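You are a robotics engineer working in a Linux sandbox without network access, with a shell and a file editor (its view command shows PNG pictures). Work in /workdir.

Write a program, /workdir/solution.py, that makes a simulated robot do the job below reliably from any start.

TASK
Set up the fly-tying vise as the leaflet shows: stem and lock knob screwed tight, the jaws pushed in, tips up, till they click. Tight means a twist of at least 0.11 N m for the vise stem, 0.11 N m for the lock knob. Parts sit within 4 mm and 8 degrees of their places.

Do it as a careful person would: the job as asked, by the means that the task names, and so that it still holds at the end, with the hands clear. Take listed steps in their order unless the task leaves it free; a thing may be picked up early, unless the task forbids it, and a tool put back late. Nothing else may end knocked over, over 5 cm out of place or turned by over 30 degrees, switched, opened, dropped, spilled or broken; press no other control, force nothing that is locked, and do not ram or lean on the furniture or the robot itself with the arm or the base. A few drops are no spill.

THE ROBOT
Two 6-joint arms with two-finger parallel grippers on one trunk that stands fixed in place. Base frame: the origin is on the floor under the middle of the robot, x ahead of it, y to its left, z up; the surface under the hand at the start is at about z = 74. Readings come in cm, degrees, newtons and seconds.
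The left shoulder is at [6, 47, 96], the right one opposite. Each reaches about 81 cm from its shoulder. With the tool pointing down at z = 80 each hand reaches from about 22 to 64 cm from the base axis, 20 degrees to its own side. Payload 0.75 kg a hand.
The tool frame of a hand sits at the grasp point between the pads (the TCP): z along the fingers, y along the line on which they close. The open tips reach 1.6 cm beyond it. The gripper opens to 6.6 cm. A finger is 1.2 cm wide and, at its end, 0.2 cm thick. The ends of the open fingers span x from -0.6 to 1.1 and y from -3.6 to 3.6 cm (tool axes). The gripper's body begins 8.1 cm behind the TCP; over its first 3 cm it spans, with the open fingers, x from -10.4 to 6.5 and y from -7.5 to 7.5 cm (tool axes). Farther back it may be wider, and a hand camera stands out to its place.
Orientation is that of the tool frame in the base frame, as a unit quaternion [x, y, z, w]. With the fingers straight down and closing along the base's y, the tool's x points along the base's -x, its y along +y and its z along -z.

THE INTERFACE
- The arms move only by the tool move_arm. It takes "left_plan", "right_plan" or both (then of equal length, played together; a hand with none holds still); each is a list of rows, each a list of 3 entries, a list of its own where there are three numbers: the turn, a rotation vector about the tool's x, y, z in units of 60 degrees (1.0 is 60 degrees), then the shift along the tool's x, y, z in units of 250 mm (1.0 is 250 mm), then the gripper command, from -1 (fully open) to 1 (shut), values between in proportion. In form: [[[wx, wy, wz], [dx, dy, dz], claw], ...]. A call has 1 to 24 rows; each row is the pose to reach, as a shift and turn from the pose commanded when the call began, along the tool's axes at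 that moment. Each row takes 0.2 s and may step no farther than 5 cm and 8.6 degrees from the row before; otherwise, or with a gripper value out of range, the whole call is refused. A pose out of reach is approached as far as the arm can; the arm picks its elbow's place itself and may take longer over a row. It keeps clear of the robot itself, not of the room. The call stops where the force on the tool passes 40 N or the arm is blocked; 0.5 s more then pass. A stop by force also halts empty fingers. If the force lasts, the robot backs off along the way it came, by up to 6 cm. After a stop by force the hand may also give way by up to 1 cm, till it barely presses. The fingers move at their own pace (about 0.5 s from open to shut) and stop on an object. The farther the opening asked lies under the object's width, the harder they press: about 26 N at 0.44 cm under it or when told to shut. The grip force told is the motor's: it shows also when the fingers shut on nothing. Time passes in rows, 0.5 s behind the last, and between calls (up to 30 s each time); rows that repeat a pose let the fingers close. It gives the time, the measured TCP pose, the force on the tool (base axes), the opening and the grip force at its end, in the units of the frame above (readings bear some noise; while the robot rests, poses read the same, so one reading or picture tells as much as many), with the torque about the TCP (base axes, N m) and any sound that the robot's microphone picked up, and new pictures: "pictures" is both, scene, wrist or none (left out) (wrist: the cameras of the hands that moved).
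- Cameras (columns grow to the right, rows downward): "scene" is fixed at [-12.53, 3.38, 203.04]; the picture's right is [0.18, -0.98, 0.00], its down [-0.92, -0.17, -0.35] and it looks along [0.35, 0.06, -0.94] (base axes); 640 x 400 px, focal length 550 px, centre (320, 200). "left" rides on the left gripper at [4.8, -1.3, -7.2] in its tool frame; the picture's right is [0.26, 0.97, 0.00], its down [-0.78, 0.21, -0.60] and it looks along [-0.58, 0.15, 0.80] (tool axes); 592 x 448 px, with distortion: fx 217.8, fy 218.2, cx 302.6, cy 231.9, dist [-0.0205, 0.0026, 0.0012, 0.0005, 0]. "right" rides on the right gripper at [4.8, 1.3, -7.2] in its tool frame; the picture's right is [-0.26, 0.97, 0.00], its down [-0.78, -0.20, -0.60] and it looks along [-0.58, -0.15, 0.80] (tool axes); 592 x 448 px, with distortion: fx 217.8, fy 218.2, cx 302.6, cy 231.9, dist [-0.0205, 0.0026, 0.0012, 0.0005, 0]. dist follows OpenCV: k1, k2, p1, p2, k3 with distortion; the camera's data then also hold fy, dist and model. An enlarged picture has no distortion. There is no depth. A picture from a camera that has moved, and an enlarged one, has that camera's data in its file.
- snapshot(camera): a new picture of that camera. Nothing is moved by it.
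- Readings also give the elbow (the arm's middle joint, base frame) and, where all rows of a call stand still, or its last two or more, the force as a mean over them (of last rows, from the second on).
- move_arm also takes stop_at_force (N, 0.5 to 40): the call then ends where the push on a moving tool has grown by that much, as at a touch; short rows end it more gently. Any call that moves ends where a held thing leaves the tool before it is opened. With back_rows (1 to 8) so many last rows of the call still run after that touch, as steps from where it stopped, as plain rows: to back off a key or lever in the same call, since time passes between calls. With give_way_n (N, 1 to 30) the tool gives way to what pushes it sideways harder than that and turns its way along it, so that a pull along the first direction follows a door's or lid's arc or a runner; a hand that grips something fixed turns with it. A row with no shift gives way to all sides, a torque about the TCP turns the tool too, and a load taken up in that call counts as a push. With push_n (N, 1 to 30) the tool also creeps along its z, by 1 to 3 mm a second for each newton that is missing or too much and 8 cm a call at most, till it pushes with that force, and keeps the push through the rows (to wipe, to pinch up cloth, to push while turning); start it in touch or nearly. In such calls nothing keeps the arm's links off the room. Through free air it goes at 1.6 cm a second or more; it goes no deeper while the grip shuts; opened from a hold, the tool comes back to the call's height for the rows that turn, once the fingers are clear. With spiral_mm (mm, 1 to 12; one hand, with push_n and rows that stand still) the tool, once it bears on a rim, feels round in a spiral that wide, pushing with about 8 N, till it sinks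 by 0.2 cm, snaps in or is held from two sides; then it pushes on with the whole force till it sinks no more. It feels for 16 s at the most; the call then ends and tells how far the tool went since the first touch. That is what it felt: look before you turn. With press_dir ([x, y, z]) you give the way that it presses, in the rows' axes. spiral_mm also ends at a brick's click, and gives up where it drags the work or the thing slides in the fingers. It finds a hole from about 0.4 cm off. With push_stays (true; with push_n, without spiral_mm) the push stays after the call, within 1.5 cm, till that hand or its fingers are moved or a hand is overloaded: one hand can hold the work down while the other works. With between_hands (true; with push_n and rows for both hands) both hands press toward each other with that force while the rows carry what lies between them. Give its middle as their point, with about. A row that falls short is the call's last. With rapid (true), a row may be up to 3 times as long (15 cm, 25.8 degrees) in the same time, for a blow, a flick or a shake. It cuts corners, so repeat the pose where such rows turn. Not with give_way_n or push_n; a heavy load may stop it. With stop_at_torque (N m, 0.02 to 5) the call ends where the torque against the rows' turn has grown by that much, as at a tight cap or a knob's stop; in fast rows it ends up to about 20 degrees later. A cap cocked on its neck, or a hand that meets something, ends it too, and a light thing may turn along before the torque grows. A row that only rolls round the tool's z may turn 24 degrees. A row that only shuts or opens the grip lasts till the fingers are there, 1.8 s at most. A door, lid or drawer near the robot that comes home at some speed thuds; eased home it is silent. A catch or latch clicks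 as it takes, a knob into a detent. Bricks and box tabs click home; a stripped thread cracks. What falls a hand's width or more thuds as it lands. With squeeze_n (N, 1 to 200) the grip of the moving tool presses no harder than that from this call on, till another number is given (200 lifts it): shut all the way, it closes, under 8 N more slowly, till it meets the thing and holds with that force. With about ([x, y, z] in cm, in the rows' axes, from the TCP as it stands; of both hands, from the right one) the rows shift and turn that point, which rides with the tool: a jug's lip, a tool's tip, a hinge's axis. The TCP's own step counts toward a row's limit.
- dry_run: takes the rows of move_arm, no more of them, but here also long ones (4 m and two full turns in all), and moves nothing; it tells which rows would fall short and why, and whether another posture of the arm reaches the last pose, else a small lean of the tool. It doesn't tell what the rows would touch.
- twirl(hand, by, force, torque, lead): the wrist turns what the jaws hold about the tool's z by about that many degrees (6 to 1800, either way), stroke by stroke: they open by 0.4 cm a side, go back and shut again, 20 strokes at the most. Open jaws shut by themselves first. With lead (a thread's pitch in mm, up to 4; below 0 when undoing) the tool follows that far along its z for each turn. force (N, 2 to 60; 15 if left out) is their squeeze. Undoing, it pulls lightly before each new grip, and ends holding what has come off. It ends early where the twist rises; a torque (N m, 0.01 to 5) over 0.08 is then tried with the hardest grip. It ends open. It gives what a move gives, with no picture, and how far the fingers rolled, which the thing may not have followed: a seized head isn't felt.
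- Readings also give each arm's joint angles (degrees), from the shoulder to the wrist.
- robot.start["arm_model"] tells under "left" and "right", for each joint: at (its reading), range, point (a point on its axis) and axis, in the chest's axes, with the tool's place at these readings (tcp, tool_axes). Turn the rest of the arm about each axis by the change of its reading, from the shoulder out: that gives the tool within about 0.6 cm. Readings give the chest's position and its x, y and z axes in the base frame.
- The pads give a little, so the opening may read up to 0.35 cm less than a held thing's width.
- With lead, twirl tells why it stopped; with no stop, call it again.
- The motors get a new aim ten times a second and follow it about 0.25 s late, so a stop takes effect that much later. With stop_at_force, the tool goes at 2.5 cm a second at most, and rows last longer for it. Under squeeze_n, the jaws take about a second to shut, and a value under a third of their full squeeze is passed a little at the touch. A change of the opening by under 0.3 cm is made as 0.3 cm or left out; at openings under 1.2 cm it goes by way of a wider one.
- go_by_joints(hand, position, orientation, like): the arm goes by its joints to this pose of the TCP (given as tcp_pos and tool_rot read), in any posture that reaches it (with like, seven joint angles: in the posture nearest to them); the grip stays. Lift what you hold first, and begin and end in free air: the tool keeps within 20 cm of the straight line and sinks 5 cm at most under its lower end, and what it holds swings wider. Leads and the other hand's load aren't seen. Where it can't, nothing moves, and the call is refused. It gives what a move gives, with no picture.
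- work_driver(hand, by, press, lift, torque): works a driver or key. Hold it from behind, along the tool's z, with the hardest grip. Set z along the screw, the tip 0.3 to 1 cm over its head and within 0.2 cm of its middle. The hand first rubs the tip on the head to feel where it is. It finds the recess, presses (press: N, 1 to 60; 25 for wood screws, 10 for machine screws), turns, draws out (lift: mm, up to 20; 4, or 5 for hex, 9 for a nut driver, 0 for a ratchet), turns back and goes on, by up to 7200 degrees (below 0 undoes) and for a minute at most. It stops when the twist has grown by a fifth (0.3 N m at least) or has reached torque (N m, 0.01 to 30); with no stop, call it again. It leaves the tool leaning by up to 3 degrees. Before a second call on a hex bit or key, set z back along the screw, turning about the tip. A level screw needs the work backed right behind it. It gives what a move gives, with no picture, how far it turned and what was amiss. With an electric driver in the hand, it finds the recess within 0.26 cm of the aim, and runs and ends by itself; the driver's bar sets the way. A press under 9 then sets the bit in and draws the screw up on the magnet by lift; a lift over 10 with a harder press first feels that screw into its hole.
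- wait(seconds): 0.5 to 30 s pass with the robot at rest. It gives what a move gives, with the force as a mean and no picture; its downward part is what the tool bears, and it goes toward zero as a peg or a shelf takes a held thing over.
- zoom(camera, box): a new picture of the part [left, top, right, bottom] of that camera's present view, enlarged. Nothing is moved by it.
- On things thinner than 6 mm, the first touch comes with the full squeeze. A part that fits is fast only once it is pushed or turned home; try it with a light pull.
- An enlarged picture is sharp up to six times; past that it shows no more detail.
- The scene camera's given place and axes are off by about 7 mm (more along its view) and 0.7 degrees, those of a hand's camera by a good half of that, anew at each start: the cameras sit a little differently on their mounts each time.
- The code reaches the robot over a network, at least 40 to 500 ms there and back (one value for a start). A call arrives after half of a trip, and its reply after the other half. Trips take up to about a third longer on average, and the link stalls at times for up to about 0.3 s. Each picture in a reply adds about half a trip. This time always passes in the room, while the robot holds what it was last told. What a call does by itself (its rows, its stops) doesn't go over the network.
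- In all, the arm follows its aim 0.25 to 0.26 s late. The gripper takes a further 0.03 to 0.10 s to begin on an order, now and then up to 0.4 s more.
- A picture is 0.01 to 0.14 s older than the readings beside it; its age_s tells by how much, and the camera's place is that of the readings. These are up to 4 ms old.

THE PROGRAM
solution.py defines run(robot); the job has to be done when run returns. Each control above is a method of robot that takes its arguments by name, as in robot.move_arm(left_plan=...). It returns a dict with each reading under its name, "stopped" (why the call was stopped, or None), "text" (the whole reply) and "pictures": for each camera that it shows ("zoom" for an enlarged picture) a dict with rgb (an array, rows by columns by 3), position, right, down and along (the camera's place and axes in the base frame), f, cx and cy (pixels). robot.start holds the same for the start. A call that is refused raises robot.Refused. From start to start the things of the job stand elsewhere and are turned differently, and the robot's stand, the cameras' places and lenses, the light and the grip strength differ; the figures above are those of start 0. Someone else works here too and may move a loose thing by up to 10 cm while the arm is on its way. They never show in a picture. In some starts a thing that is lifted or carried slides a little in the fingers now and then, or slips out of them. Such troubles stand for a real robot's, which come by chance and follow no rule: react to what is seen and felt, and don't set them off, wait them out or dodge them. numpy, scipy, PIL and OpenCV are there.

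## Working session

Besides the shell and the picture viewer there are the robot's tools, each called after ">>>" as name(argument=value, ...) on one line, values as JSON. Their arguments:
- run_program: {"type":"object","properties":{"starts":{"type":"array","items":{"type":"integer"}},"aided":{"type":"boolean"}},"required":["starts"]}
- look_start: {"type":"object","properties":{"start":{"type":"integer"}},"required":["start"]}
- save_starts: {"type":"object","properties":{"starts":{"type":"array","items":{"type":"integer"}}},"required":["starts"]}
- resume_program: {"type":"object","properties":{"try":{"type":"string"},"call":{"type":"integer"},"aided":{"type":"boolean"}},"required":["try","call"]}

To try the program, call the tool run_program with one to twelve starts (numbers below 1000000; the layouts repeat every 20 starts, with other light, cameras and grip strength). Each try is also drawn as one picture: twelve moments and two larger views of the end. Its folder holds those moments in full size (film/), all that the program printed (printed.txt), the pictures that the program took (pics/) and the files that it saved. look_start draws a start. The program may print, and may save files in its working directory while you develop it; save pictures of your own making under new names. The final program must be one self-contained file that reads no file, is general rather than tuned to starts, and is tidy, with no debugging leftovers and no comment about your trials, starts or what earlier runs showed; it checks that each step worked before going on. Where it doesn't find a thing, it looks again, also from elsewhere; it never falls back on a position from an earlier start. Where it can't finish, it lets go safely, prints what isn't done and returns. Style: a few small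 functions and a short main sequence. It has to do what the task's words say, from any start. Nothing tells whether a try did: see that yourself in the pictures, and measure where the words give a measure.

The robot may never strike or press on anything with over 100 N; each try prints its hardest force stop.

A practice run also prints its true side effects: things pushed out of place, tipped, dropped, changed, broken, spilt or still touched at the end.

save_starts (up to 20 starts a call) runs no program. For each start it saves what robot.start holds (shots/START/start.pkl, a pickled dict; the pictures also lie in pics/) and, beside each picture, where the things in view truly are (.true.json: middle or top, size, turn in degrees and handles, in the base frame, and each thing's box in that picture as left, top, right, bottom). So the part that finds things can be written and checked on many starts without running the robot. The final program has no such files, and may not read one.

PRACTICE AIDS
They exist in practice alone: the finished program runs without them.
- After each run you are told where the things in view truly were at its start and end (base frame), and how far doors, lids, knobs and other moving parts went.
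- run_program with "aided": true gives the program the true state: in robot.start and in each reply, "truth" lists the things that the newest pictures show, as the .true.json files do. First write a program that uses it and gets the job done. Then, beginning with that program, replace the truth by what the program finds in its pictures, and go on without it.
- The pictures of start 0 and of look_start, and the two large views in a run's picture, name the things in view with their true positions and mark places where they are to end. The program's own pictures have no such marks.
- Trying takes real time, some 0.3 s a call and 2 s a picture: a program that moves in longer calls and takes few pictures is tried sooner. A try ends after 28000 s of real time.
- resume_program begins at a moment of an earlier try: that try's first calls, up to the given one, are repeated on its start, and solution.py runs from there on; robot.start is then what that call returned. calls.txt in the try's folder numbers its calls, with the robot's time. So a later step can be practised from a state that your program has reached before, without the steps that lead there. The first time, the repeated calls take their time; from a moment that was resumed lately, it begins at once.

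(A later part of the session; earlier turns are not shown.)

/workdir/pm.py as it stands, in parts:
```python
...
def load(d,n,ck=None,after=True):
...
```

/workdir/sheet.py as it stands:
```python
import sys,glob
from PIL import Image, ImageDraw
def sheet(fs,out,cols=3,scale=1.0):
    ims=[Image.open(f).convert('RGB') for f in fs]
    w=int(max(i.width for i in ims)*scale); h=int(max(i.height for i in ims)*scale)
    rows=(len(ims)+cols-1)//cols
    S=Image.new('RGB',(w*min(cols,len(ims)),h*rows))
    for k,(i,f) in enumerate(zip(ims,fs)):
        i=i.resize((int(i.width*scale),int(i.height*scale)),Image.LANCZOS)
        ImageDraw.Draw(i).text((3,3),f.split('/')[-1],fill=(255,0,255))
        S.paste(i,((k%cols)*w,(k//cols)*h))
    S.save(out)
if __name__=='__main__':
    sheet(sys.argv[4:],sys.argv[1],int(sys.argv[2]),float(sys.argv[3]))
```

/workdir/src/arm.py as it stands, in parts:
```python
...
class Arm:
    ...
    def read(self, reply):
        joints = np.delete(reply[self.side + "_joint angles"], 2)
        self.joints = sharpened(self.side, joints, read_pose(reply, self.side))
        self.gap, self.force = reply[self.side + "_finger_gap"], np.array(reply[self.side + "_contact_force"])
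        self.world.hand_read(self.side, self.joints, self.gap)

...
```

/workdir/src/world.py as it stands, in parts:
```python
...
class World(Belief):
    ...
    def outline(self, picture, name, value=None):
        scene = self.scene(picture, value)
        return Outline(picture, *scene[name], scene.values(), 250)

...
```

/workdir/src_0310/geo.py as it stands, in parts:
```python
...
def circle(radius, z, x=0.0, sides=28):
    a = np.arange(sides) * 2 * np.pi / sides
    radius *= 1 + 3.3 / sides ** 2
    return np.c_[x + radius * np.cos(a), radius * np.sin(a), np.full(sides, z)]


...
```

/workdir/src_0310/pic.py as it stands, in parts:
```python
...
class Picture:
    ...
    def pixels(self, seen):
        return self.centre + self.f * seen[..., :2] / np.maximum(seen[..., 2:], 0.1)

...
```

```bash
cd /workdir && cat src/shapes.py src/pic.py src/geo.py src/head.py; cat exp/devlib.py; cat lg.sh pm.py
```

```text
# ---------------------------------------------------------------- the things and the hands

TABLE_HEIGHT, BOARD, PLATE = 74.0, 0.8, 1.65
UPRIGHT, UPSIDE_DOWN, LYING, ON_SIDE = np.eye(4), turn(X, 180), turn(Y, 90), [turn(X, 90), turn(X, -90)]


def tube(radius, bore, height, paint):
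    return Solid(drum(radius, 0, height, 0.05), paint, False).mark(circle(bore, height), Z).mark(circle(bore, 0), -Z)


def part_shapes():
    """Parts that go on the stem have its axis as their z and point along x. The first solid is the one looked for."""
    level = shift(z=1.1) @ LYING
    return {
        "table": [Solid(block((18, 110), (-70, 90), (-5, 0))), Solid(block((-20, 19), (-70, 70), (0, 10)))],
        "pedestal": [Solid(block((-3.5, 11.5), (-5.5, 5.5), (0.04, PLATE), 0.32), "green", False),
                     Solid(drum(1.4, 1.45, 2.8, 0.15), "steel").mark(circle(0.53, 2.8), Z)],
        "stem board": [Solid(block((-9, 9), (-8, 8), (0, 0.73)), "brown"),
                       Solid(drum(1.37, 0.73, 2) + [5, 4, 0], "brown")],
        "jaws board": [Solid(block((-10.5, 10.5), (-9.5, 9.5), (0, 0.73)), "brown")],
        "leaflet": [Solid(mirrored([(0, 21, 0.6), (0.4, 21, 0), (14.9, 21, 26.5), (15.3, 21, 26.3)]), "white", False)],
        "stem": [Solid(drum(0.6, 2.8, 14.6), "steel"), Solid(drum(1.08, 1, 2.8, 0.08), "steel", False).mark(circle(1, 2.8), Z),
                 Solid(np.vstack([circle(0.27, 0), drum(0.38, 0.25, 1)]), "steel", False), Solid(drum(0.28, 16.6, 17.6, 0.07), "steel", False),
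                 Solid(np.vstack([square(0.4, 14.6), square(0.4, 16.5), square(0.3, 16.6)]), "steel")],
        "dish": [Solid(drum(3.2, 0, 1.36, x=5.4), "white").mark(circle(2.9, 1.36, 5.4), Z),
                 tube(1.1, 0.63, 2, "white"), Solid(block((1, 2.2), (-0.6, 0.6), (0, 0.9)), "white")],
        "sleeve": [tube(0.9, 0.72, 6.5, "brass")],
        "cradle": [tube(1.09, 0.72, 2, "black"), Solid(rod((1.1, 0, 1.1), (12.6, 0, 1.1), 0.17), "steel", False),
                   *[Solid(rod((13, 0, 3.7), end, 0.18), "steel", False)
                     for end in ((13, 0, 1.5), (13, 1, 4.65), (13, -1, 4.65))]],
        "head": [Solid(block((1.17, 3.58), (-1.08, 1.08), (0.02, 2.18)), "blue").mark(apply(level, square(0.43, 3.58)), X),
                 Solid(block((-1.17, 1.17), (-1.17, 1.17), (0, 2.2)), "blue")
                 .mark(square(0.44, 2.2), Z).mark(square(0.44, 0), -Z),
                 Solid(apply(level, drum(0.8, -2.4, -1, 0.08)), "brass", False),
                 Solid(rod((-2.95, -0.2, 1.1), (-2.95, -3.4, 1.1), 0.22), "steel", False),
                 Solid(rod((-3.1, -3.4, 1.1), (-4.3, -3.4, 1.1), 0.42), "black", False)],
        "knob": [Solid(drum(1.19, 0.52, 1.5, 0.08), "brass", False).mark(circle(0.29, 1.5), Z),
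                 Solid(drum(0.79, 0, 0.52), "brass").mark(circle(0.29, 0), -Z)],
        "jaws": [Solid(block((2, 5.82), (-0.76, 0.76), (-0.77, 0.77), 0.08), "black", False),
                 Solid(apply(LYING, np.vstack([square(0.29, 0), square(0.4, 0.14), square(0.4, 2)])), "steel"),
                 Solid(mirrored([(2.75, 0.3, 0.77), (5.3, 0.3, 0.77), (2.75, 0.3, 1.15), (5.3, 0.3, 1.3)]), "brass"),
                 Solid(mirrored([(5.82, 0.6, -0.6), (5.82, 0.6, 0.72), (7.3, 0.45, 0.3), (9.2, 0.13, 1.73),
                                 (9.2, 0.13, 2.02)]), "steel", False)]}


SHAPES = part_shapes()
CORNERS = {name: np.vstack([solid.points for solid in solids]) for name, solids in SHAPES.items()}
HAND_BODY = [Solid(block((-2.7, 3.3), (-7.6, 7.6), (-11.5, -8))), Solid(block((-3, 3), (-3.5, 3.5), (-24, -11.5))),
             Solid(mirrored([(-10.6, 2.4, -9.8), (-10, 2.4, -14.6), (-6, 2.4, -8.7), (-2.7, 2.4, -11), (-2.7, 2.4, -14)])),
             Solid(mirrored([(3.3, 2.3, -7.4), (3.3, 2.3, -9), (5.6, 2.3, -9.2), (6.7, 2.3, -7.9), (5.6, 2.3, -6.9)]))]


@functools.lru_cache(200)
def fingers(gap):
    tip = [(x, y, 1.6) for x in (-0.2, 0.8) for y in (0.03, 0.2)]
    root = [(-2.25, 0.58, -4.5), (-2.25, 2.6, -4.5), (2.15, 0.58, -4.5), (2.15, 2.6, -4.5)]
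    pieces = (np.array(tip + root), "black"), (block((-2.7, 3.1), (0.55, 3.3), (-8.2, -4), 0.5), None)
    return [Solid((points + [0, gap / 2, 0]) * [1, s, 1], paint, False) for points, paint in pieces for s in (1, -1)]


@functools.lru_cache(200)
def hand_cloud(gap):
    return cloud(fingers(gap) + HAND_BODY)


HAND_CORNERS = np.unique(np.vstack([solid.points for solid in fingers(3) + HAND_BODY]) * [1, 0, 1], axis=0)
# ---------------------------------------------------------------- pictures

PAINTS = ["steel", "wood", "brass", "blue", "green", "black", "white", "brown"]


def colours(rgb):
    """Brightness, redness and yellowness of each pixel, on a log scale."""
    red, green, blue = np.moveaxis(np.log(cv2.GaussianBlur(rgb, (0, 0), 0.9).astype(np.float32) + 8), 2, 0)
    return np.dstack([(red + green + blue) / 3, red - green, green - blue])


def wood_colour(rgb):
    """The table top's colour in a wide view: it is the large bright and yellowish part."""
    pixels = colours(rgb).reshape(-1, 3)
    ranked = pixels[np.argsort(pixels @ [1, 0, 3])]
    rough = np.median(ranked[int(0.8 * len(ranked)):], axis=0)
    return np.median(pixels[(np.abs(pixels - rough) < [0.35, 0.035, 0.05]).all(1)], axis=0)


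def paint_map(rgb, wood):
    bright, red, yellow = np.moveaxis(colours(rgb) - wood, 2, 0)
    tests = [yellow > 0.22, (yellow < -0.5) & (red < -0.3), (red < -0.29) & (yellow > red + 0.05),
             bright < np.where(yellow < -0.3, -0.6, -0.9), (yellow < -0.14) & (red < -0.07),
             (cv2.GaussianBlur(red - yellow / 2, (0, 0), 2) > 0.04) & (bright < -0.08)]
    return np.select(tests, range(2, 8), 1)


def sample(image, pixels):
    pixels = pixels.astype(np.float32)
    layers = [cv2.remap(np.ascontiguousarray(image[..., k:k + 3]), pixels, None, cv2.INTER_LINEAR,
                        borderMode=cv2.BORDER_REPLICATE) for k in range(0, image.shape[2], 3)]
    return np.concatenate(layers, axis=-1)


class Picture:
    """An undistorted picture of a hand's camera, with its paints and edges made ready for matching."""

    def __init__(self, side, data, wood):
        self.side, self.rgb, self.paints = side, data["rgb"], paint_map(data["rgb"], wood)
        self.f, self.centre = data["f"], np.array([data["cx"], data["cy"]]) - 0.5
        self.size, self.eye, self.hands = np.array(self.rgb.shape[1::-1]), side + " camera", {}
        tone = cv2.GaussianBlur(np.log(self.rgb.astype(np.float32) + 30), (0, 0), 0.9)
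        self.slopes = np.dstack([cv2.Scharr(tone, -1, dx, 1 - dx, scale=1 / 32) for dx in (1, 0)])
        self.distances = self.edge_distances()

    def edge_distances(self):
        """For each of twelve directions, the distance of every pixel from an edge that faces that way."""
        gx, gy = np.split(self.slopes, 2, axis=2)
        xx, yy, xy = (gx * gx).mean(2), (gy * gy).mean(2), (gx * gy).mean(2)
        facing, strength = np.arctan2(2 * xy, xx - yy) / 2, np.sqrt(np.hypot(xx - yy, 2 * xy)) * 4000
        ridges = cv2.Canny(*[(strength * f(facing)).astype(np.int16) for f in (np.cos, np.sin)], 50, 90, L2gradient=True)
        apart = [np.abs(wrap(np.degrees(facing) - 15 * k, 180)) for k in range(12)]
        return np.array([cv2.distanceTransform(np.uint8((ridges == 0) | (a > 19)), cv2.DIST_L2, 3) for a in apart])

    def pixels(self, seen):
        return self.centre + self.f * seen[..., :2] / np.maximum(seen[..., 2:], 0.1)

    def ray(self, pixel):
        return np.r_[(pixel - self.centre) / self.f, 1]

    def inside(self, pixels, margin=3):
        return ((pixels > margin) & (pixels < self.size - 1 - margin)).all(-1)

    def cells(self, pixels):
        return tuple(np.clip(pixels[..., k] + 0.5, 0, self.size[k] - 1).astype(int) for k in (1, 0))

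    def misfit(self, pixels, normals, paints, slack):
        """How badly outline points fit: by the distance to an edge and by the paint on either side of them."""
        way = np.round(np.degrees(np.arctan2(normals[:, 1], normals[:, 0])) / 15).astype(int) % 12
        cost = np.minimum(self.distances[(way, *self.cells(pixels))] / (slack + 1.3), 1)
        inner, outer = [self.paints[self.cells(pixels + (k * (slack + 1) * normals.T).T)] == paints for k in (-1, 1)]
        cost += (0.35 - 0.7 * inner + 0.35 * outer) * (paints > 0)
        return np.where(self.inside(pixels, 0), cost, 0.7)

    def crossings(self, pixels, normals, reach):
        """Offsets and weights of the edges that a short line across each outline point meets."""
        steps, tangents = np.arange(-reach - 1, reach + 2), normals[:, ::-1] * [-1, 1]
        lines = pixels[:, None] + steps[:, None] * normals[:, None]
        slopes = sum(sample(self.slopes, lines + k * tangents[:, None]) for k in (-1.5, 0, 1.5)) / 3
        across, along = [norm(slopes[..., :3] * d[:, :1, None] + slopes[..., 3:] * d[:, 1:, None], axis=2)
                         for d in (normals, tangents)]
        before, here, after = across[:, :-2], across[:, 1:-1], across[:, 2:]
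        clear = np.maximum(here - 2 * along[:, 1:-1], 0) * (here > before) * (here >= after)
        places = steps[1:-1] + np.clip((after - before) / (2 * (2 * here - before - after) + 1e-9), -1, 1)
        return places, clear ** 2 / (clear ** 2 + 0.025 ** 2) * (0.4 + 0.6 * here / (here.max(1, keepdims=True) + 1e-9))


# ---------------------------------------------------------------- geometry (cm, degrees, 4x4 poses)

X, Y, Z = np.eye(3)


def unit(v):
    return np.asarray(v, float) / norm(v)


def frame(position, axes=np.eye(3)):
    pose = np.eye(4)
    pose[:3, :3], pose[:3, 3] = axes, position
    return pose


def shift(x=0.0, y=0.0, z=0.0):
    return frame([x, y, z])


def turn(axis, degrees):
    return frame(np.zeros(3), Rotation.from_rotvec(unit(axis) * np.radians(degrees)).as_matrix())


def aligning(a, b):
    """The least turn that takes direction a to direction b."""
    return frame(np.zeros(3), Rotation.align_vectors([b], [a])[0].as_matrix())


def apply(pose, points):
    return np.asarray(points) @ pose[:3, :3].T + pose[:3, 3]


def nudge(pose, twist):
    """A pose shifted by twist[:3] and turned about its own origin by twist[3:] (radians)."""
    return frame(pose[:3, 3] + twist[:3], Rotation.from_rotvec(twist[3:]).as_matrix() @ pose[:3, :3])


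def offset(start, goal):
    """The twist that nudges start onto goal."""
    return np.r_[goal[:3, 3] - start[:3, 3], Rotation.from_matrix(goal[:3, :3] @ start[:3, :3].T).as_rotvec()]


def distance(a, b):
    """How far apart two poses are, with ten degrees counted as a centimetre."""
    return norm(offset(a, b) * np.repeat([1, 5.7], 3))


def products(*choices):
    """All products of one pose from each list."""
    return functools.reduce(lambda a, b: (a[:, None] @ np.array(b)).reshape(-1, 4, 4), choices, np.eye(4)[None])


def heading(v):
    return np.degrees(np.arctan2(v[1], v[0]))


def angle(a, b):
    return np.degrees(np.arccos(np.clip(unit(a) @ unit(b), -1, 1)))


def wrap(degrees, period=360.0):
    return (degrees + period / 2) % period - period / 2


def circle(radius, z, x=0.0, sides=28):
    a = np.arange(sides) * 2 * np.pi / sides
    radius *= 1 + 3.3 / sides ** 2
    return np.c_[x + radius * np.cos(a), radius * np.sin(a), np.full(sides, z)]


def square(half, z):
    return np.array([[half, half, z], [-half, half, z], [-half, -half, z], [half, -half, z]])


def drum(radius, low, high, chamfer=0.0, x=0.0):
    """The corners of an upright cylinder with chamfered rims."""
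    rings = {(radius - chamfer, low), (radius, low + chamfer), (radius, high - chamfer), (radius - chamfer, high)}
    return np.vstack([circle(r, z, x) for r, z in sorted(rings)])


def rod(start, end, radius):
    axis = np.subtract(end, start)
    return apply(frame(start) @ aligning(Z, axis), np.vstack([circle(radius, z, sides=14) for z in (0, norm(axis))]))


def block(xs, ys, zs, bevel=0.0):
    """The corners of a box with bevelled edges."""
    corners = np.array(list(itertools.product(xs, ys, zs)), float)
    inward = np.sign(corners.mean(0) - corners) * bevel
    return np.unique(np.vstack([corners + inward * (1 - axis) for axis in np.eye(3)]), axis=0)


def mirrored(corners):
    return np.vstack([corners, np.multiply(corners, [1, -1, 1])])


class Solid:
    """A convex piece. It hides things and blocks the hand; if it has a paint, its edges are sought in pictures."""

    def __init__(self, points, paint=None, creases=True):
        self.points, self.paint, self.hull = np.asarray(points, float), paint, ConvexHull(points)
        self.planes = np.unique(self.hull.equations.round(4), axis=0)
        self.centre = (self.points.min(0) + self.points.max(0)) / 2
        self.radius = norm(self.points - self.centre, axis=1).max()
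        face, corner = np.divmod(np.arange(self.hull.neighbors.size), 3)
        other = self.hull.neighbors.ravel()
        normals = self.hull.equations[face, :3], self.hull.equations[other, :3]
        ends = [self.points[self.hull.simplices[face, (corner + k) % 3]] for k in (1, 2)]
        bend = (normals[0] * normals[1]).sum(1)
        real = (face < other) & (bend < 0.9999)
        self.edges = np.stack([*ends, *normals], axis=1)[real]
        self.sharp = (bend[real] < 0.85) & creases

    def mark(self, line, normal):
        """Adds a closed line drawn on one face, such as the rim of a hole."""
        normals = np.tile(normal, (len(line), 1))
        self.edges = np.concatenate([self.edges, np.stack([line, np.roll(line, 1, 0), normals, normals], axis=1)])
        self.sharp = np.r_[self.sharp, np.ones(len(line), bool)]
        return self

    def cloud(self):
        """Points spread over the surface."""
        spacing = 0.6 if self.paint else 1.3
        n = int(2 * self.radius / spacing) + 1
        weights = np.array([(i, j, n - i - j) for i in range(n + 1) for j in range(n + 1 - i)]) / n
        points = np.vstack([self.points, *(weights @ self.points[self.hull.simplices])])
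        return points[np.unique(np.round(points / spacing) @ [1, 1e3, 1e6], return_index=True)[1]]

    def gap(self, points):
        return (points @ self.planes[:, :3].T + self.planes[:, 3]).max(-1)

    def hides(self, eye, points):
        """Which of the points lie behind this solid as seen from the eye."""
        rays, middle = points - eye, self.centre - eye
        along = np.clip(rays @ middle / (rays * rays).sum(1), 0, 1)
        near = norm(rays * along[:, None] - middle, axis=1) < self.radius
        slope = rays[near] @ self.planes[:, :3].T + 1e-12
        meet = -(self.planes[:, :3] @ eye + self.planes[:, 3] + 0.015) / slope
        near[near] = np.where(slope < 0, meet, 0).max(1, initial=0) < np.where(slope > 0, meet, 1).min(1, initial=1)
        return near


def cloud(solids):
    return np.vstack([solid.cloud for solid in solids])


def clearance(points, obstacles, most=3.0):
    """The least distance from the points to the obstacles, a list of poses with their solids."""
    for pose, solids in obstacles:
        local = apply(inv(pose), points)
        low, high = local.min(0) - most, local.max(0) + most
        for solid in solids:
            first, last = solid.hull.min_bound, solid.hull.max_bound
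            if (first < high).all() and (last > low).all():
                near = local[((local > first - most) & (local < last + most)).all(1)]
                most = min(most, solid.gap(near).min(initial=most))
    return most


"""Sets up the fly-tying vise with two soft arms, guided by models of the parts fitted to the hand cameras' pictures."""

import contextlib
import copy
import functools
import itertools

import cv2
import numpy as np
from numpy.linalg import inv, norm
from scipy.spatial import ConvexHull
from scipy.spatial.transform import Rotation


class Trouble(Exception):
    """A step did not work out."""


import pickle, time, sys, os
np.set_printoptions(precision=2, suppress=True, linewidth=200)
T0=time.time(); CALLS=[0]; LAST={}
def log(*a): 
    with open('log.txt','a') as f: print('[%d %.0fs]'%(CALLS[0],LAST.get('time_s',0)),*a,file=f)
class Logged:
    def __init__(self,robot): self._r=robot; self.start=robot.start; self.Refused=robot.Refused; LAST.update(robot.start)
    def __getattr__(self,name):
        def call(**k):
            CALLS[0]+=1
            r=getattr(self._r,name)(**k); LAST.update(r); TRUE.update(truth(*NAMES.values()))
            if name not in('zoom',):
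                known=('time_s','left_','right_','chest')
                extra=[l for l in r['text'].split('\n') if not l.startswith(known) and 'joints allow' not in l and 'stops so far' not in l and not l.startswith('truth')]
                if r.get('stopped'): log('   stop at',{h:r[h+'_joint angles'] for h in HANDED},{h:r[h+'_contact_force'] for h in HANDED})
                if r.get('stopped') or extra: log('   !',name,r.get('stopped'),extra)
            return r
        return call
NAMES={'vise pedestal':'pedestal','vise stem board':'stem board','vise jaws board':'jaws board','leaflet':'leaflet','clippings dish':'dish','spacer sleeve':'sleeve','bobbin cradle':'cradle','rotary head':'head','vise stem':'stem','lock knob':'knob','vise jaws':'jaws'}
def truth(*names):
    T=LAST.get('truth') or []
    if isinstance(T,dict): T=T.get('things',[])
    return {NAMES.get(t['name']):(t['centre'],t.get('yaw'),t.get('tilt')) for t in T if NAMES.get(t['name']) in names}
def draw(W,pic,k=1.5):
    im=cv2.resize(pic.rgb,None,fx=k,fy=k,interpolation=cv2.INTER_CUBIC)
    for n in W.things():
        if any(s.paint for s in W.shapes[n]):
            for u in W.outline(pic,n).pixels: cv2.circle(im,tuple(int(x) for x in np.round((u+0.5)*k-0.5)),1,(255,0,0),-1)
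    return im
_look,_picture,_fit=Arm.look,Arm.picture,World.fit; FITS={}; PIC=[None]
def picture(self,points):
    PIC[0]=_picture(self,points); return PIC[0]
def fit(self,picture,name,worst=0.45):
    r=_fit(self,picture,name,worst)
    if r is not None: FITS[name]=FITS.get(name,'')+' %.2f'%r
    return r
def state(W): return dict(W.__dict__,shapes=None)
def look(self,name,*spots,**k):
    FITS.clear(); W=self.world; before=inv(self.pose)@W.pose(name); keep=copy.deepcopy(state(W)); r=_look(self,name,*spots,**k); p=PIC[0]
    log('look',self.side,name,' |'.join(k+v for k,v in FITS.items()),'moved',offset(before,inv(self.pose)@W.pose(name))*np.repeat([1,57.3],3))
    cv2.imwrite('L%03d_%s_%s.jpg'%(CALLS[0],self.side[0],name),draw(W,p)[...,::-1])
    pickle.dump((keep,state(W),{a.side:a.gap for a in (self,self.other)},self.side,self.wood,dict(rgb=p.rgb,f=p.f,cx=p.centre[0]+.5,cy=p.centre[1]+.5)),open('L%03d.pkl'%CALLS[0],'wb'))
    return r
Arm.look,Arm.picture,World.fit=look,picture,fit
def checkpoint(arms,tag):
    log('CHECKPOINT',tag)
    pickle.dump((CALLS[0],state(arms[0].world),[{k:v for k,v in a.__dict__.items() if k not in('robot','world','other','latest')} for a in arms]),open('ck_%s.pkl'%tag,'wb'))
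def restore(robot,path):
    CALLS[0],w,aa=pickle.load(open(path,'rb')); W=World(); W.__dict__.update(w,shapes=dict(SHAPES)); arms=[Arm.__new__(Arm) for _ in aa]
    for a,d,o in zip(arms,aa,arms[::-1]): a.__dict__.update(d,robot=robot,world=W,other=o); W.hand_read(a.side,a.joints,a.gap)
    return arms
def setup(robot):
    W=World(); arms=[Arm(robot,W,s) for s in HANDED]; arms[0].other,arms[1].other=arms[::-1]
    return arms
def err(a,b): return offset(a,b)*np.repeat([1,57.3],3)
def rel(W,n,p='pedestal'): return err(np.eye(4),inv(W.pose(p))@W.pose(n))

TRUE={}
def true_rel(*names):
    """truth of parts in the true pedestal frame (centre, yaw, tilt)"""
    if 'pedestal' not in TRUE: return ''
    c,yaw,_=TRUE['pedestal']; P=frame([c[0],c[1],74])@turn(Z,yaw+PYAW)@shift(-4); out=' TRUE ped (%.1f %.1f %.1f; %s)'%(*c,yaw)
    for n in names:
        if n in TRUE and n!='pedestal': out+=' %s %s yaw %s tilt %s'%(n,apply(inv(P),TRUE[n][0]),None if TRUE[n][1] is None else round(wrap(TRUE[n][1]-yaw-PYAW)),TRUE[n][2])
    return out
PYAW=180
REC=[]; _play=Arm.play
def play(self,commands):
    r=_play(self,commands)
    if not r['stopped']: REC.append((self.side,self.aim.copy(),self.joints.copy(),r[self.side+'_contact_force'],r[self.side+'_wrist_torque']))
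    return r
Arm.play=play
def dump(): pickle.dump(REC,open('rec.pkl','wb'))
#!/bin/sh
# lg.sh RUN [from-pattern]
grep -v '] look ' runs/$1/log.txt | grep -v 'twist -\?0.0[0-9]\|CHECKPOINT.*_\(held\|in\)x\|square \[\|stops so far: [0-9]*, the hardest at [0-9]* N.\]$' | sed -n "/${2:-.}/,\$p" | cut -c1-${W:-230}
exec(open('/workdir/dev1.py').read())
def log(*a): print(*a)
def truth(*a): return ''
def err(a,b): return offset(a,b)*np.repeat([1,57.3],3)
def load(d,n,ck=None,after=True):
    ck=ck or sorted(glob.glob(d+'/ck_*.pkl'))[0]
    CALLS,w,aa=pickle.load(open(ck,'rb'))
    keep,w2,gaps,side,wood,pic=pickle.load(open(d+'/L%03d.pkl'%n,'rb'))
    W=World(); W.__dict__.update(w2 if after else keep,shapes=dict(SHAPES)); arms=[Arm.__new__(Arm) for _ in aa]
    for a,dd,o in zip(arms,aa,arms[::-1]):
        a.__dict__.update(dd,robot=None,world=W,other=o); a.joints=W.joints[a.side]; a.gap=gaps[a.side]; W.hand_read(a.side,a.joints,a.gap)
    arms.sort(key=lambda a:a.side)
    return W,arms,Picture(side,pic,wood)
def gaps(W,pose,gap,skip=()):
    pts=apply(pose,hand_cloud(gap)); return {n:round(float(c),2) for n in W.things() if n not in skip and (c:=clearance(pts,[(W.pose(n),W.shapes[n])],5))<2}
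```

```bash
cd /workdir && ls runs | tail -12; ls runs/037* | head -30; for s in 9 13 7 18; do echo == $s; grep -n 'peck knob\|plan knob\|straddle\|tight knob' runs/037*_$s/log.txt | cut -c1-260; done
```

```text
033_start11
033_start15
034_start0
034_start4
035_start19
035_start20
036_start0
036_start39
037_start13
037_start18
037_start7
037_start9
runs/037_start13:
L020.pkl
L020_r_stem.jpg
L023.pkl
L023_r_stem.jpg
L025.pkl
L025_r_stem.jpg
L029.pkl
L029_r_stem.jpg
L032.pkl
L032_l_stem.jpg
L035.pkl
L035_l_stem.jpg
L036.pkl
L036_r_stem.jpg
L038.pkl
L038_l_stem.jpg
L039.pkl
L039_r_stem.jpg
L041.pkl
L041_l_stem.jpg
L042.pkl
L042_r_stem.jpg
L048.pkl
L048_r_stem.jpg
L052.pkl
L052_l_stem.jpg
L056.pkl
L056_l_stem.jpg
L104.pkl
== 9
== 13
== 7
== 18grep: runs/037*_9/log.txt: No such file or directory
grep: runs/037*_13/log.txt: No such file or directory
grep: runs/037*_7/log.txt: No such file or directory
grep: runs/037*_18/log.txt: No such file or directory
```

```bash
cd /workdir && for s in 9 13 7 18; do echo == $s; grep -n 'peck knob\|plan knob\|straddle \|tight knob' runs/037_start$s/log.txt | cut -c1-260; done; for r in runs/03[0-4]*; do echo == $r; grep 'peck knob\|plan knob' $r/log.txt | cut -c1-230; done
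```

```text
== 9
39:[80 148s] straddle [-0.16  0.02 -0.2   0.02  0.22  0.28] [ 0.03 -0.   -0.13 -0.18 -0.14 -2.01]  TRUE ped (49.3 18.8 75.4; -86.0) stem [-0.    0.08 11.1 ] yaw 174 tilt 0
61:[141 244s] straddle [-0.06  0.07 -0.05  0.05  0.04 -0.05] [-0.03 -0.02 -0.59 -0.17 -0.07 13.45]  TRUE ped (49.0 18.6 75.4; -89.0) stem [ 0.    0.07 10.6 ] yaw -170 tilt 0
177:[283 489s] plan knob left 4.20 [0.   1.01 1.59] tilt -50
189:[308 538s] peck knob [ 0.06  0.21 -0.   -0.53  0.27 -0.16] sunk 0.30 trim [0. 0. 0.] [-2.4, 1.5, 7.2]  TRUE ped (49.0 18.6 75.4; -89.0) knob [ 0.4  -0.24 20.1 ] yaw 14 tilt 8
== 13
35:[59 108s] straddle [ 0.13 -0.05 -0.02 -0.13 -0.38 -0.2 ] [-0.   -0.02 -0.05  0.16  0.02 -0.84]  TRUE ped (35.5 14.5 75.4; 101.0) stem [-0.08 -0.02 11.1 ] yaw 86 tilt 0
165:[239 399s] plan knob right 2.11 [ 0.26 -0.98  1.59] tilt -50
177:[260 438s] peck knob [ 0.24 -0.01  0.07 -0.68  0.44  0.17] sunk 0.23 trim [0. 0. 0.] [-2.1, -1.0, 9.9]  TRUE ped (35.6 14.8 75.4; 99.0) knob [ 0.38  0.17 20.2 ] yaw -26 tilt 0
== 7
36:[81 152s] straddle [-0.   -0.08  0.08 -0.1  -0.07 -0.19] [ 0.02 -0.   -0.06  0.11 -0.21 -0.98]  TRUE ped (40.3 18.4 75.4; -10.0) stem [-0.06 -0.01 11.1 ] yaw 84 tilt 0
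157:[250 476s] plan knob right 1.76 [-0.79  0.21  1.43] tilt 75
169:[272 522s] peck knob [-0.09  0.02 -0.   -0.2  -0.03  0.2 ] sunk 0.30 trim [0. 0. 0.] [0.7, 2.5, 6.8]  TRUE ped (40.3 18.4 75.4; -10.0) knob [-0.06 -0.01 19.9 ] yaw -135 tilt 0
175:[286 550s] straddle [ 0.02  0.09  0.09  0.14 -0.06 -0.13] [ 0.03 -0.02  0.04 -0.07 -0.99  0.  ]  TRUE ped (40.3 18.4 75.4; -10.0) knob [-0.06 -0.01 19.9 ] yaw -134 tilt 0
200:[350 661s] tight knob False True [  0.    -0.    18.52  -0.03   0.01 -20.2 ]  TRUE ped (40.4 18.5 75.4; -10.0) knob [ 0.04  0.01 19.3 ] yaw -155 tilt 0 head [-0.33 -1.37 17.4 ] yaw -53 tilt 90 dish [3.79 0.06 5.6 ] yaw -179 tilt 0 cradle [ 4.01 -4.67 15.3 
== 18
44:[78 133s] straddle [-0.04 -0.06  0.07  0.16 -0.06  0.01] [-0.01  0.   -0.02 -0.17  0.15  1.41]  TRUE ped (41.6 2.4 75.4; 177.0) stem [-0.   -0.01 11.1 ] yaw -92 tilt 0
172:[253 434s] plan knob right 1.26 [ 0.14 -0.25  2.13] tilt 24
184:[274 476s] peck knob [ 0.03  0.   -0.01 -0.09  0.06  0.13] sunk 0.31 trim [0. 0. 0.] [0.6, 1.9, 5.3]  TRUE ped (41.5 2.4 75.4; 177.0) knob [-0.   -0.01 19.9 ] yaw -77 tilt 0
190:[290 508s] straddle [-0.11 -0.   -0.44  0.1   0.34  0.15] [ 0.02  0.05 -0.01  0.66 -0.47 -0.16]  TRUE ped (41.5 2.4 75.4; 177.0) knob [-0.   -0.01 19.9 ] yaw -77 tilt 0
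242:[385 645s] tight knob False True [ -0.01   0.01  18.56   0.03  -0.01 -18.95]  TRUE ped (40.7 0.9 75.4; 151.0) knob [ 0.02 -0.04 19.3 ] yaw -158 tilt 0 head [-0.42 -1.31 17.4 ] yaw -18 tilt 90 dish [ 3.75 -0.37  5.6 ] yaw 175 tilt 0 cradle [ 4.1  -4.52 15.3
== runs/030_start1
== runs/031_start1
== runs/032_start1
== runs/032_start21
== runs/033_start11
[272 442s] plan knob right 1.62 [ 0.16 -0.6   1.99] tilt 42
[294 480s] peck knob [-0.07  0.06  0.09  1.21 -0.36  0.09] sunk 0.21 trim [0. 0. 0.] [1.0, 1.3, 6.5]  TRUE ped (42.1 6.8 75.4; 40.0) knob [ 0.09  0.01 19.9 ] yaw 133 tilt 0
== runs/033_start15
[277 418s] plan knob right 1.63 [-1.    0.58  1.2 ] tilt 90
[299 457s] peck knob [-0.14 -0.14  0.31 -0.17 -0.8  -0.2 ] sunk -0.01 trim [0. 0. 0.] [-0.6, 0.2, 8.6]  TRUE ped (41.3 9.4 75.4; -31.0) knob [-0.17 -0.05 20.2 ] yaw 43 tilt 2
[302 461s] peck knob [-0.2  -0.09  0.27  0.38 -0.92  0.5 ] sunk 0.03 trim [0. 0. 0.] [1.8, 1.5, 11.7]  TRUE ped (41.3 9.4 75.4; -31.0) knob [-0.17 -0.05 20.1 ] yaw 43 tilt 2
[309 470s] peck knob [-0.11  0.1  -0.01 -0.06  0.45 -0.47] sunk 0.31 trim [0.07 0.03 0.  ] [-4.1, -6.7, 5.5]  TRUE ped (41.3 9.4 75.4; -31.0) knob [ 0.    0.05 19.9 ] yaw 43 tilt 0
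== runs/034_start0
[243 408s] plan knob right 2.67 [-0.03 -0.03  2.17] tilt 12
[260 455s] plan knob left 1.19 [-0.19 -0.05  1.9 ] tilt 0
[286 505s] peck knob [-0.07 -0.05 -0.   -0.23 -0.28  0.01] sunk 0.30 trim [0. 0. 0.] [1.4, -0.6, 12.8]  TRUE ped (41.8 15.7 75.4; 8.0) knob [-0.04 -0.04 19.9 ] yaw -163 tilt 0
== runs/034_start4
[258 418s] plan knob right 2.03 [-0.73  0.19  1.89] tilt 50
[271 444s] plan knob right 4.69 [0.   0.65 1.97] tilt -24
[288 466s] plan knob right 2.68 [ 0.26 -0.98  1.59] tilt -50
[311 505s] peck knob [-0.05  0.13 -0.28 -0.89  0.41  0.31] sunk 0.58 trim [0. 0. 0.] [1.2, 0.1, 7.8]  TRUE ped (40.5 4.6 75.4; 167.0) knob [-0.  -0.  19.9] yaw 83 tilt 0
```

```bash
cd /workdir && sed -n '165,182p' runs/037_start13/log.txt | cut -c1-220; ls runs/037_start13/L2[4-6]*.jpg; sed -n '177,192p' runs/037_start9/log.txt | cut -c1-220;  ls runs/037_start9/L{29,30}*.jpg
```

```text
[239 399s] plan knob right 2.11 [ 0.26 -0.98  1.59] tilt -50
[244 415s] look right knob knob 0.40 0.39 0.41 |stem board -0.23 moved [ 0.19  0.11  0.05  0.55  0.88 -0.76]
[246 417s] look right knob knob 0.36 0.35 0.31 |stem board -0.22 moved [ 0.21 -0.    0.    0.11  0.44 -0.02]
[248 420s] grip knob 2.23 [-0.56 -0.04  1.71]
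[250 421s] look right knob knob 0.33 0.23 |stem board -0.13 moved [ 0.09 -0.02  0.28 -0.98  0.19 -1.57]
[250 421s] CHECKPOINT knob_2
[253 430s] look left knob knob 0.15 0.14 |head 0.38 0.39 0.39 |pedestal -0.17 |stem board 0.27 |dish 0.14 |cradle 0.36 |sleeve -0.15 |stem 0.32 moved [-0.24 -0.17  0.07  0.24  0.36 -1.15]
[254 430s] look right knob knob 0.36 0.31 |head 0.06 |pedestal -0.28 |jaws board 0.30 |dish -0.10 |cradle 0.22 moved [-0.03 -0.04  0.08  0.45 -0.34  0.32]
[256 434s] look left knob knob 0.09 |head 0.36 0.29 moved [-0.17 -0.02 -0.15  0.04  0.48 -0.11]
[257 434s] look right knob knob 0.39 0.32 |head 0.09 moved [-0.08  0.01  0.12 -0.9   0.49  0.27]
[259 438s] look left knob knob 0.21 0.17 |head 0.32 0.35 0.32 moved [-0.33  0.04  0.05  0.25 -0.15 -0.26]
[260 438s] look right knob knob 0.42 0.33 0.32 |head 0.07 moved [-0.06 -0.02  0.1   0.45 -0.64 -0.19]
[260 438s] peck knob [ 0.24 -0.01  0.07 -0.68  0.44  0.17] sunk 0.23 trim [0. 0. 0.] [-2.1, -1.0, 9.9]  TRUE ped (35.6 14.8 75.4; 99.0) knob [ 0.38  0.17 20.2 ] yaw -26 tilt 0
[260 438s] CHECKPOINT knob_in
[262 443s]    ! move_arm None ['right hand out of reach, approached as far as the arm can: row 1 (row 1: the arm is stretched; short by 0.0 cm and 3.0 degrees)']
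[263 444s] CHECKPOINT knob_3
[267 455s] look right knob knob 1.00 0.82 0.86 |head 0.23 0.21 moved [-0.1  -0.08  0.06  0.32 -0.55 -0.07]
[267 455s] TROUBLE the knob has not stayed in its seat
runs/037_start13/L244_r_knob.jpg
runs/037_start13/L246_r_knob.jpg
runs/037_start13/L250_r_knob.jpg
runs/037_start13/L253_l_knob.jpg
runs/037_start13/L254_r_knob.jpg
runs/037_start13/L256_l_knob.jpg
runs/037_start13/L257_r_knob.jpg
runs/037_start13/L259_l_knob.jpg
runs/037_start13/L260_r_knob.jpg
runs/037_start13/L267_r_knob.jpg
[283 489s] plan knob left 4.20 [0.   1.01 1.59] tilt -50
[288 505s] look left knob knob 0.34 0.31 |stem board -0.16 moved [ 0.05 -0.13  0.08  0.88  1.81 -0.78]
[290 508s] look left knob knob 0.34 0.28 moved [ 0.02  0.03  0.32 -5.05  2.66  4.29]
[295 517s] grip knob 2.24 [-0.67  0.04  1.86]
[297 518s] look left knob knob 0.62 0.57 0.50 |stem board -0.13 moved [-0.  0.  0. -0. -0. -0.]
[297 518s] CHECKPOINT knob_2
[300 527s] look right knob knob 0.17 0.05 |head 0.16 0.15 |dish -0.08 |cradle 0.16 |sleeve -0.21 |stem 0.47 moved [-0.13 -0.35 -0.05  2.83  3.39 -8.08]
[301 527s] look left knob knob 0.24 0.20 |head 0.22 0.14 |pedestal -0.24 |stem board 0.08 |dish -0.03 moved [ 0.07  0.03  0.11 -0.32 -0.21  0.36]
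[303 530s] look right knob knob 0.04 |head 0.32 0.33 0.31 moved [ 0.12  0.05 -0.05  0.56  0.57  0.34]
[304 530s] look left knob knob 0.40 0.28 |head 0.24 0.21 moved [-0.17  0.04  0.15  0.13 -7.54  0.44]
[307 538s] look right knob knob 0.19 0.10 |head 0.23 0.18 moved [-0.29  0.03  0.02  2.14  3.45 -6.53]
[308 538s] look left knob knob 0.27 0.16 |head 0.33 0.27 moved [-0.22  0.03  0.17  0.15 -7.84 -0.18]
[308 538s] peck knob [ 0.06  0.21 -0.   -0.53  0.27 -0.16] sunk 0.30 trim [0. 0. 0.] [-2.4, 1.5, 7.2]  TRUE ped (49.0 18.6 75.4; -89.0) knob [ 0.4  -0.24 20.1 ] yaw 14 tilt 8
[308 538s] CHECKPOINT knob_in
[311 544s] CHECKPOINT knob_3
[313 548s] look right knob knob 0.88 0.88 0.75 |head 0.25 0.26 moved [-0.03 -0.02 -0.06  0.27  0.09 -0.02]
runs/037_start9/L290_l_knob.jpg
runs/037_start9/L297_l_knob.jpg
runs/037_start9/L300_r_knob.jpg
runs/037_start9/L301_l_knob.jpg
runs/037_start9/L303_r_knob.jpg
runs/037_start9/L304_l_knob.jpg
runs/037_start9/L307_r_knob.jpg
runs/037_start9/L308_l_knob.jpg
```

```bash
cd /workdir && python3 sheet.py s1.jpg 3 0.62 runs/037_start13/L2{50,53,54,56,57,59,60}_*.jpg runs/037_start13/L246*.jpg runs/037_start13/L267*.jpg; ls -la v/s1.jpg s1.jpg 2>/dev/null
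```

```text
-rw-r--r-- 1 agent agent 197156 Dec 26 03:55 s1.jpg
```

View /workdir/s1.jpg

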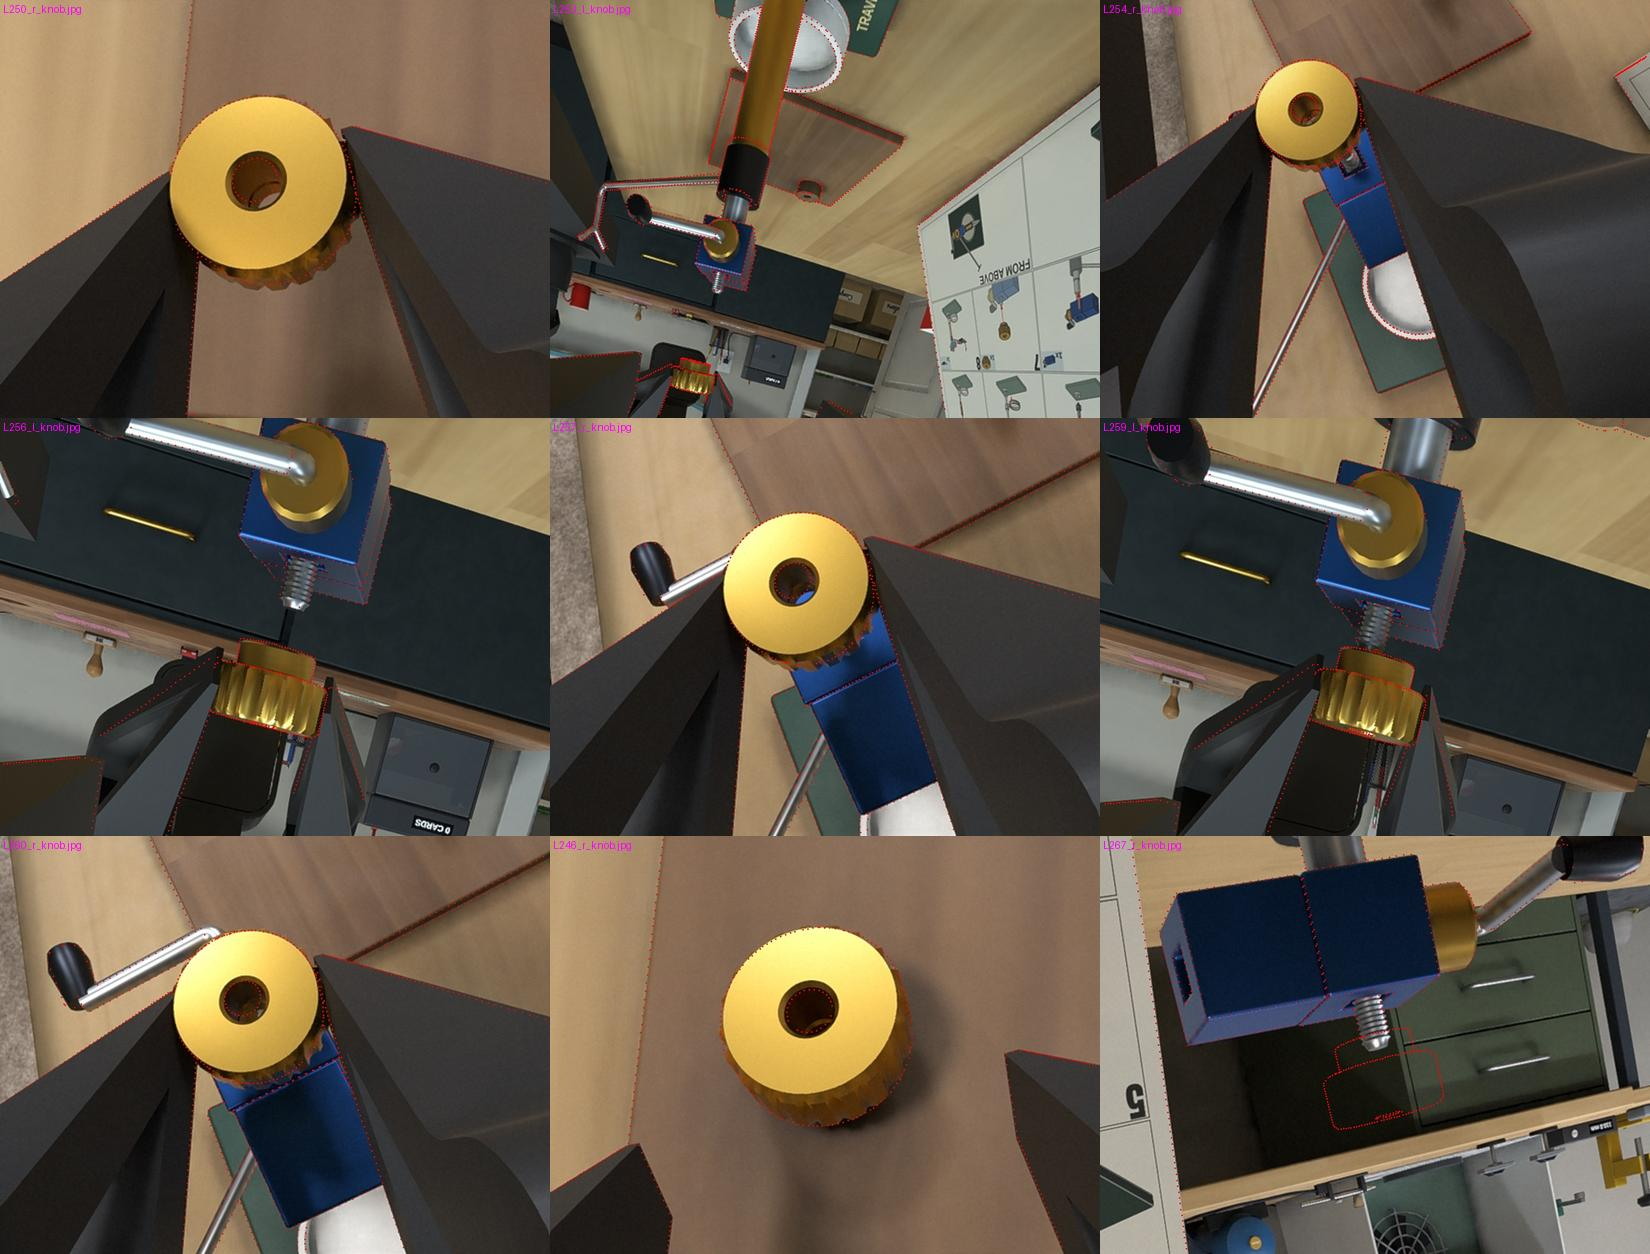

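```bash
cd /workdir && python3 - <<'E'
import json,glob
f=sorted(glob.glob('shots/*/pics/*.true.json'))[:60]
seen=set()
for x in f:
    d=json.load(open(x))
    T=d['things'] if isinstance(d,dict) else d
    for t in T:
        if t['name']=='lock knob' and str(t.get('size')) not in seen:
            seen.add(str(t.get('size'))); print(x,t)
E
cat > t_b.py <<'E'
exec(open('/workdir/pm.py').read())
ims=[]
for d,n in (('runs/037_start13',246),('runs/037_start13',250),('runs/037_start13',256),('runs/037_start9',303)):
    W,arms,p=load(d,n)
    o=W.outline(p,'knob'); c=o.pixels.mean(0); h=np.ptp(o.pixels,axis=0).max()*0.62
    k=820/(2*h)
    M=np.array([[k,0,410-k*c[0]],[0,k,410-k*c[1]]])
    im=cv2.warpAffine(p.rgb,M,(820,820),flags=cv2.INTER_CUBIC)
    for u in o.pixels: cv2.circle(im,tuple(int(x) for x in np.round((u-c)*k+410)),1,(255,0,0),-1)
    ims.append(im); print(o.origin, o.scales.mean()*k)
cv2.imwrite('s1.jpg',np.vstack([np.hstack(ims[:2]),np.hstack(ims[2:])])[...,::-1])
E
export OMP_NUM_THREADS=1 OPENBLAS_NUM_THREADS=1; timeout 120 python3 t_b.py
```

```text
shots/0/pics/000_left.true.json {'name': 'lock knob', 'centre': [37.4, -19.4, 74.7], 'size': [2.4, 2.4, 1.5], 'yaw': 163.0, 'tilt': 0, 'foot_top_z': [74.0, 75.5]}
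[-0.01 -2.87 12.29] 257.8236817165454
[ 0.12 -0.97 10.21] 264.6934791183533
[-0.64 -9.29 22.95] 274.2461604373791
[-0.36 -9.31 23.55] 285.4906968220784
```

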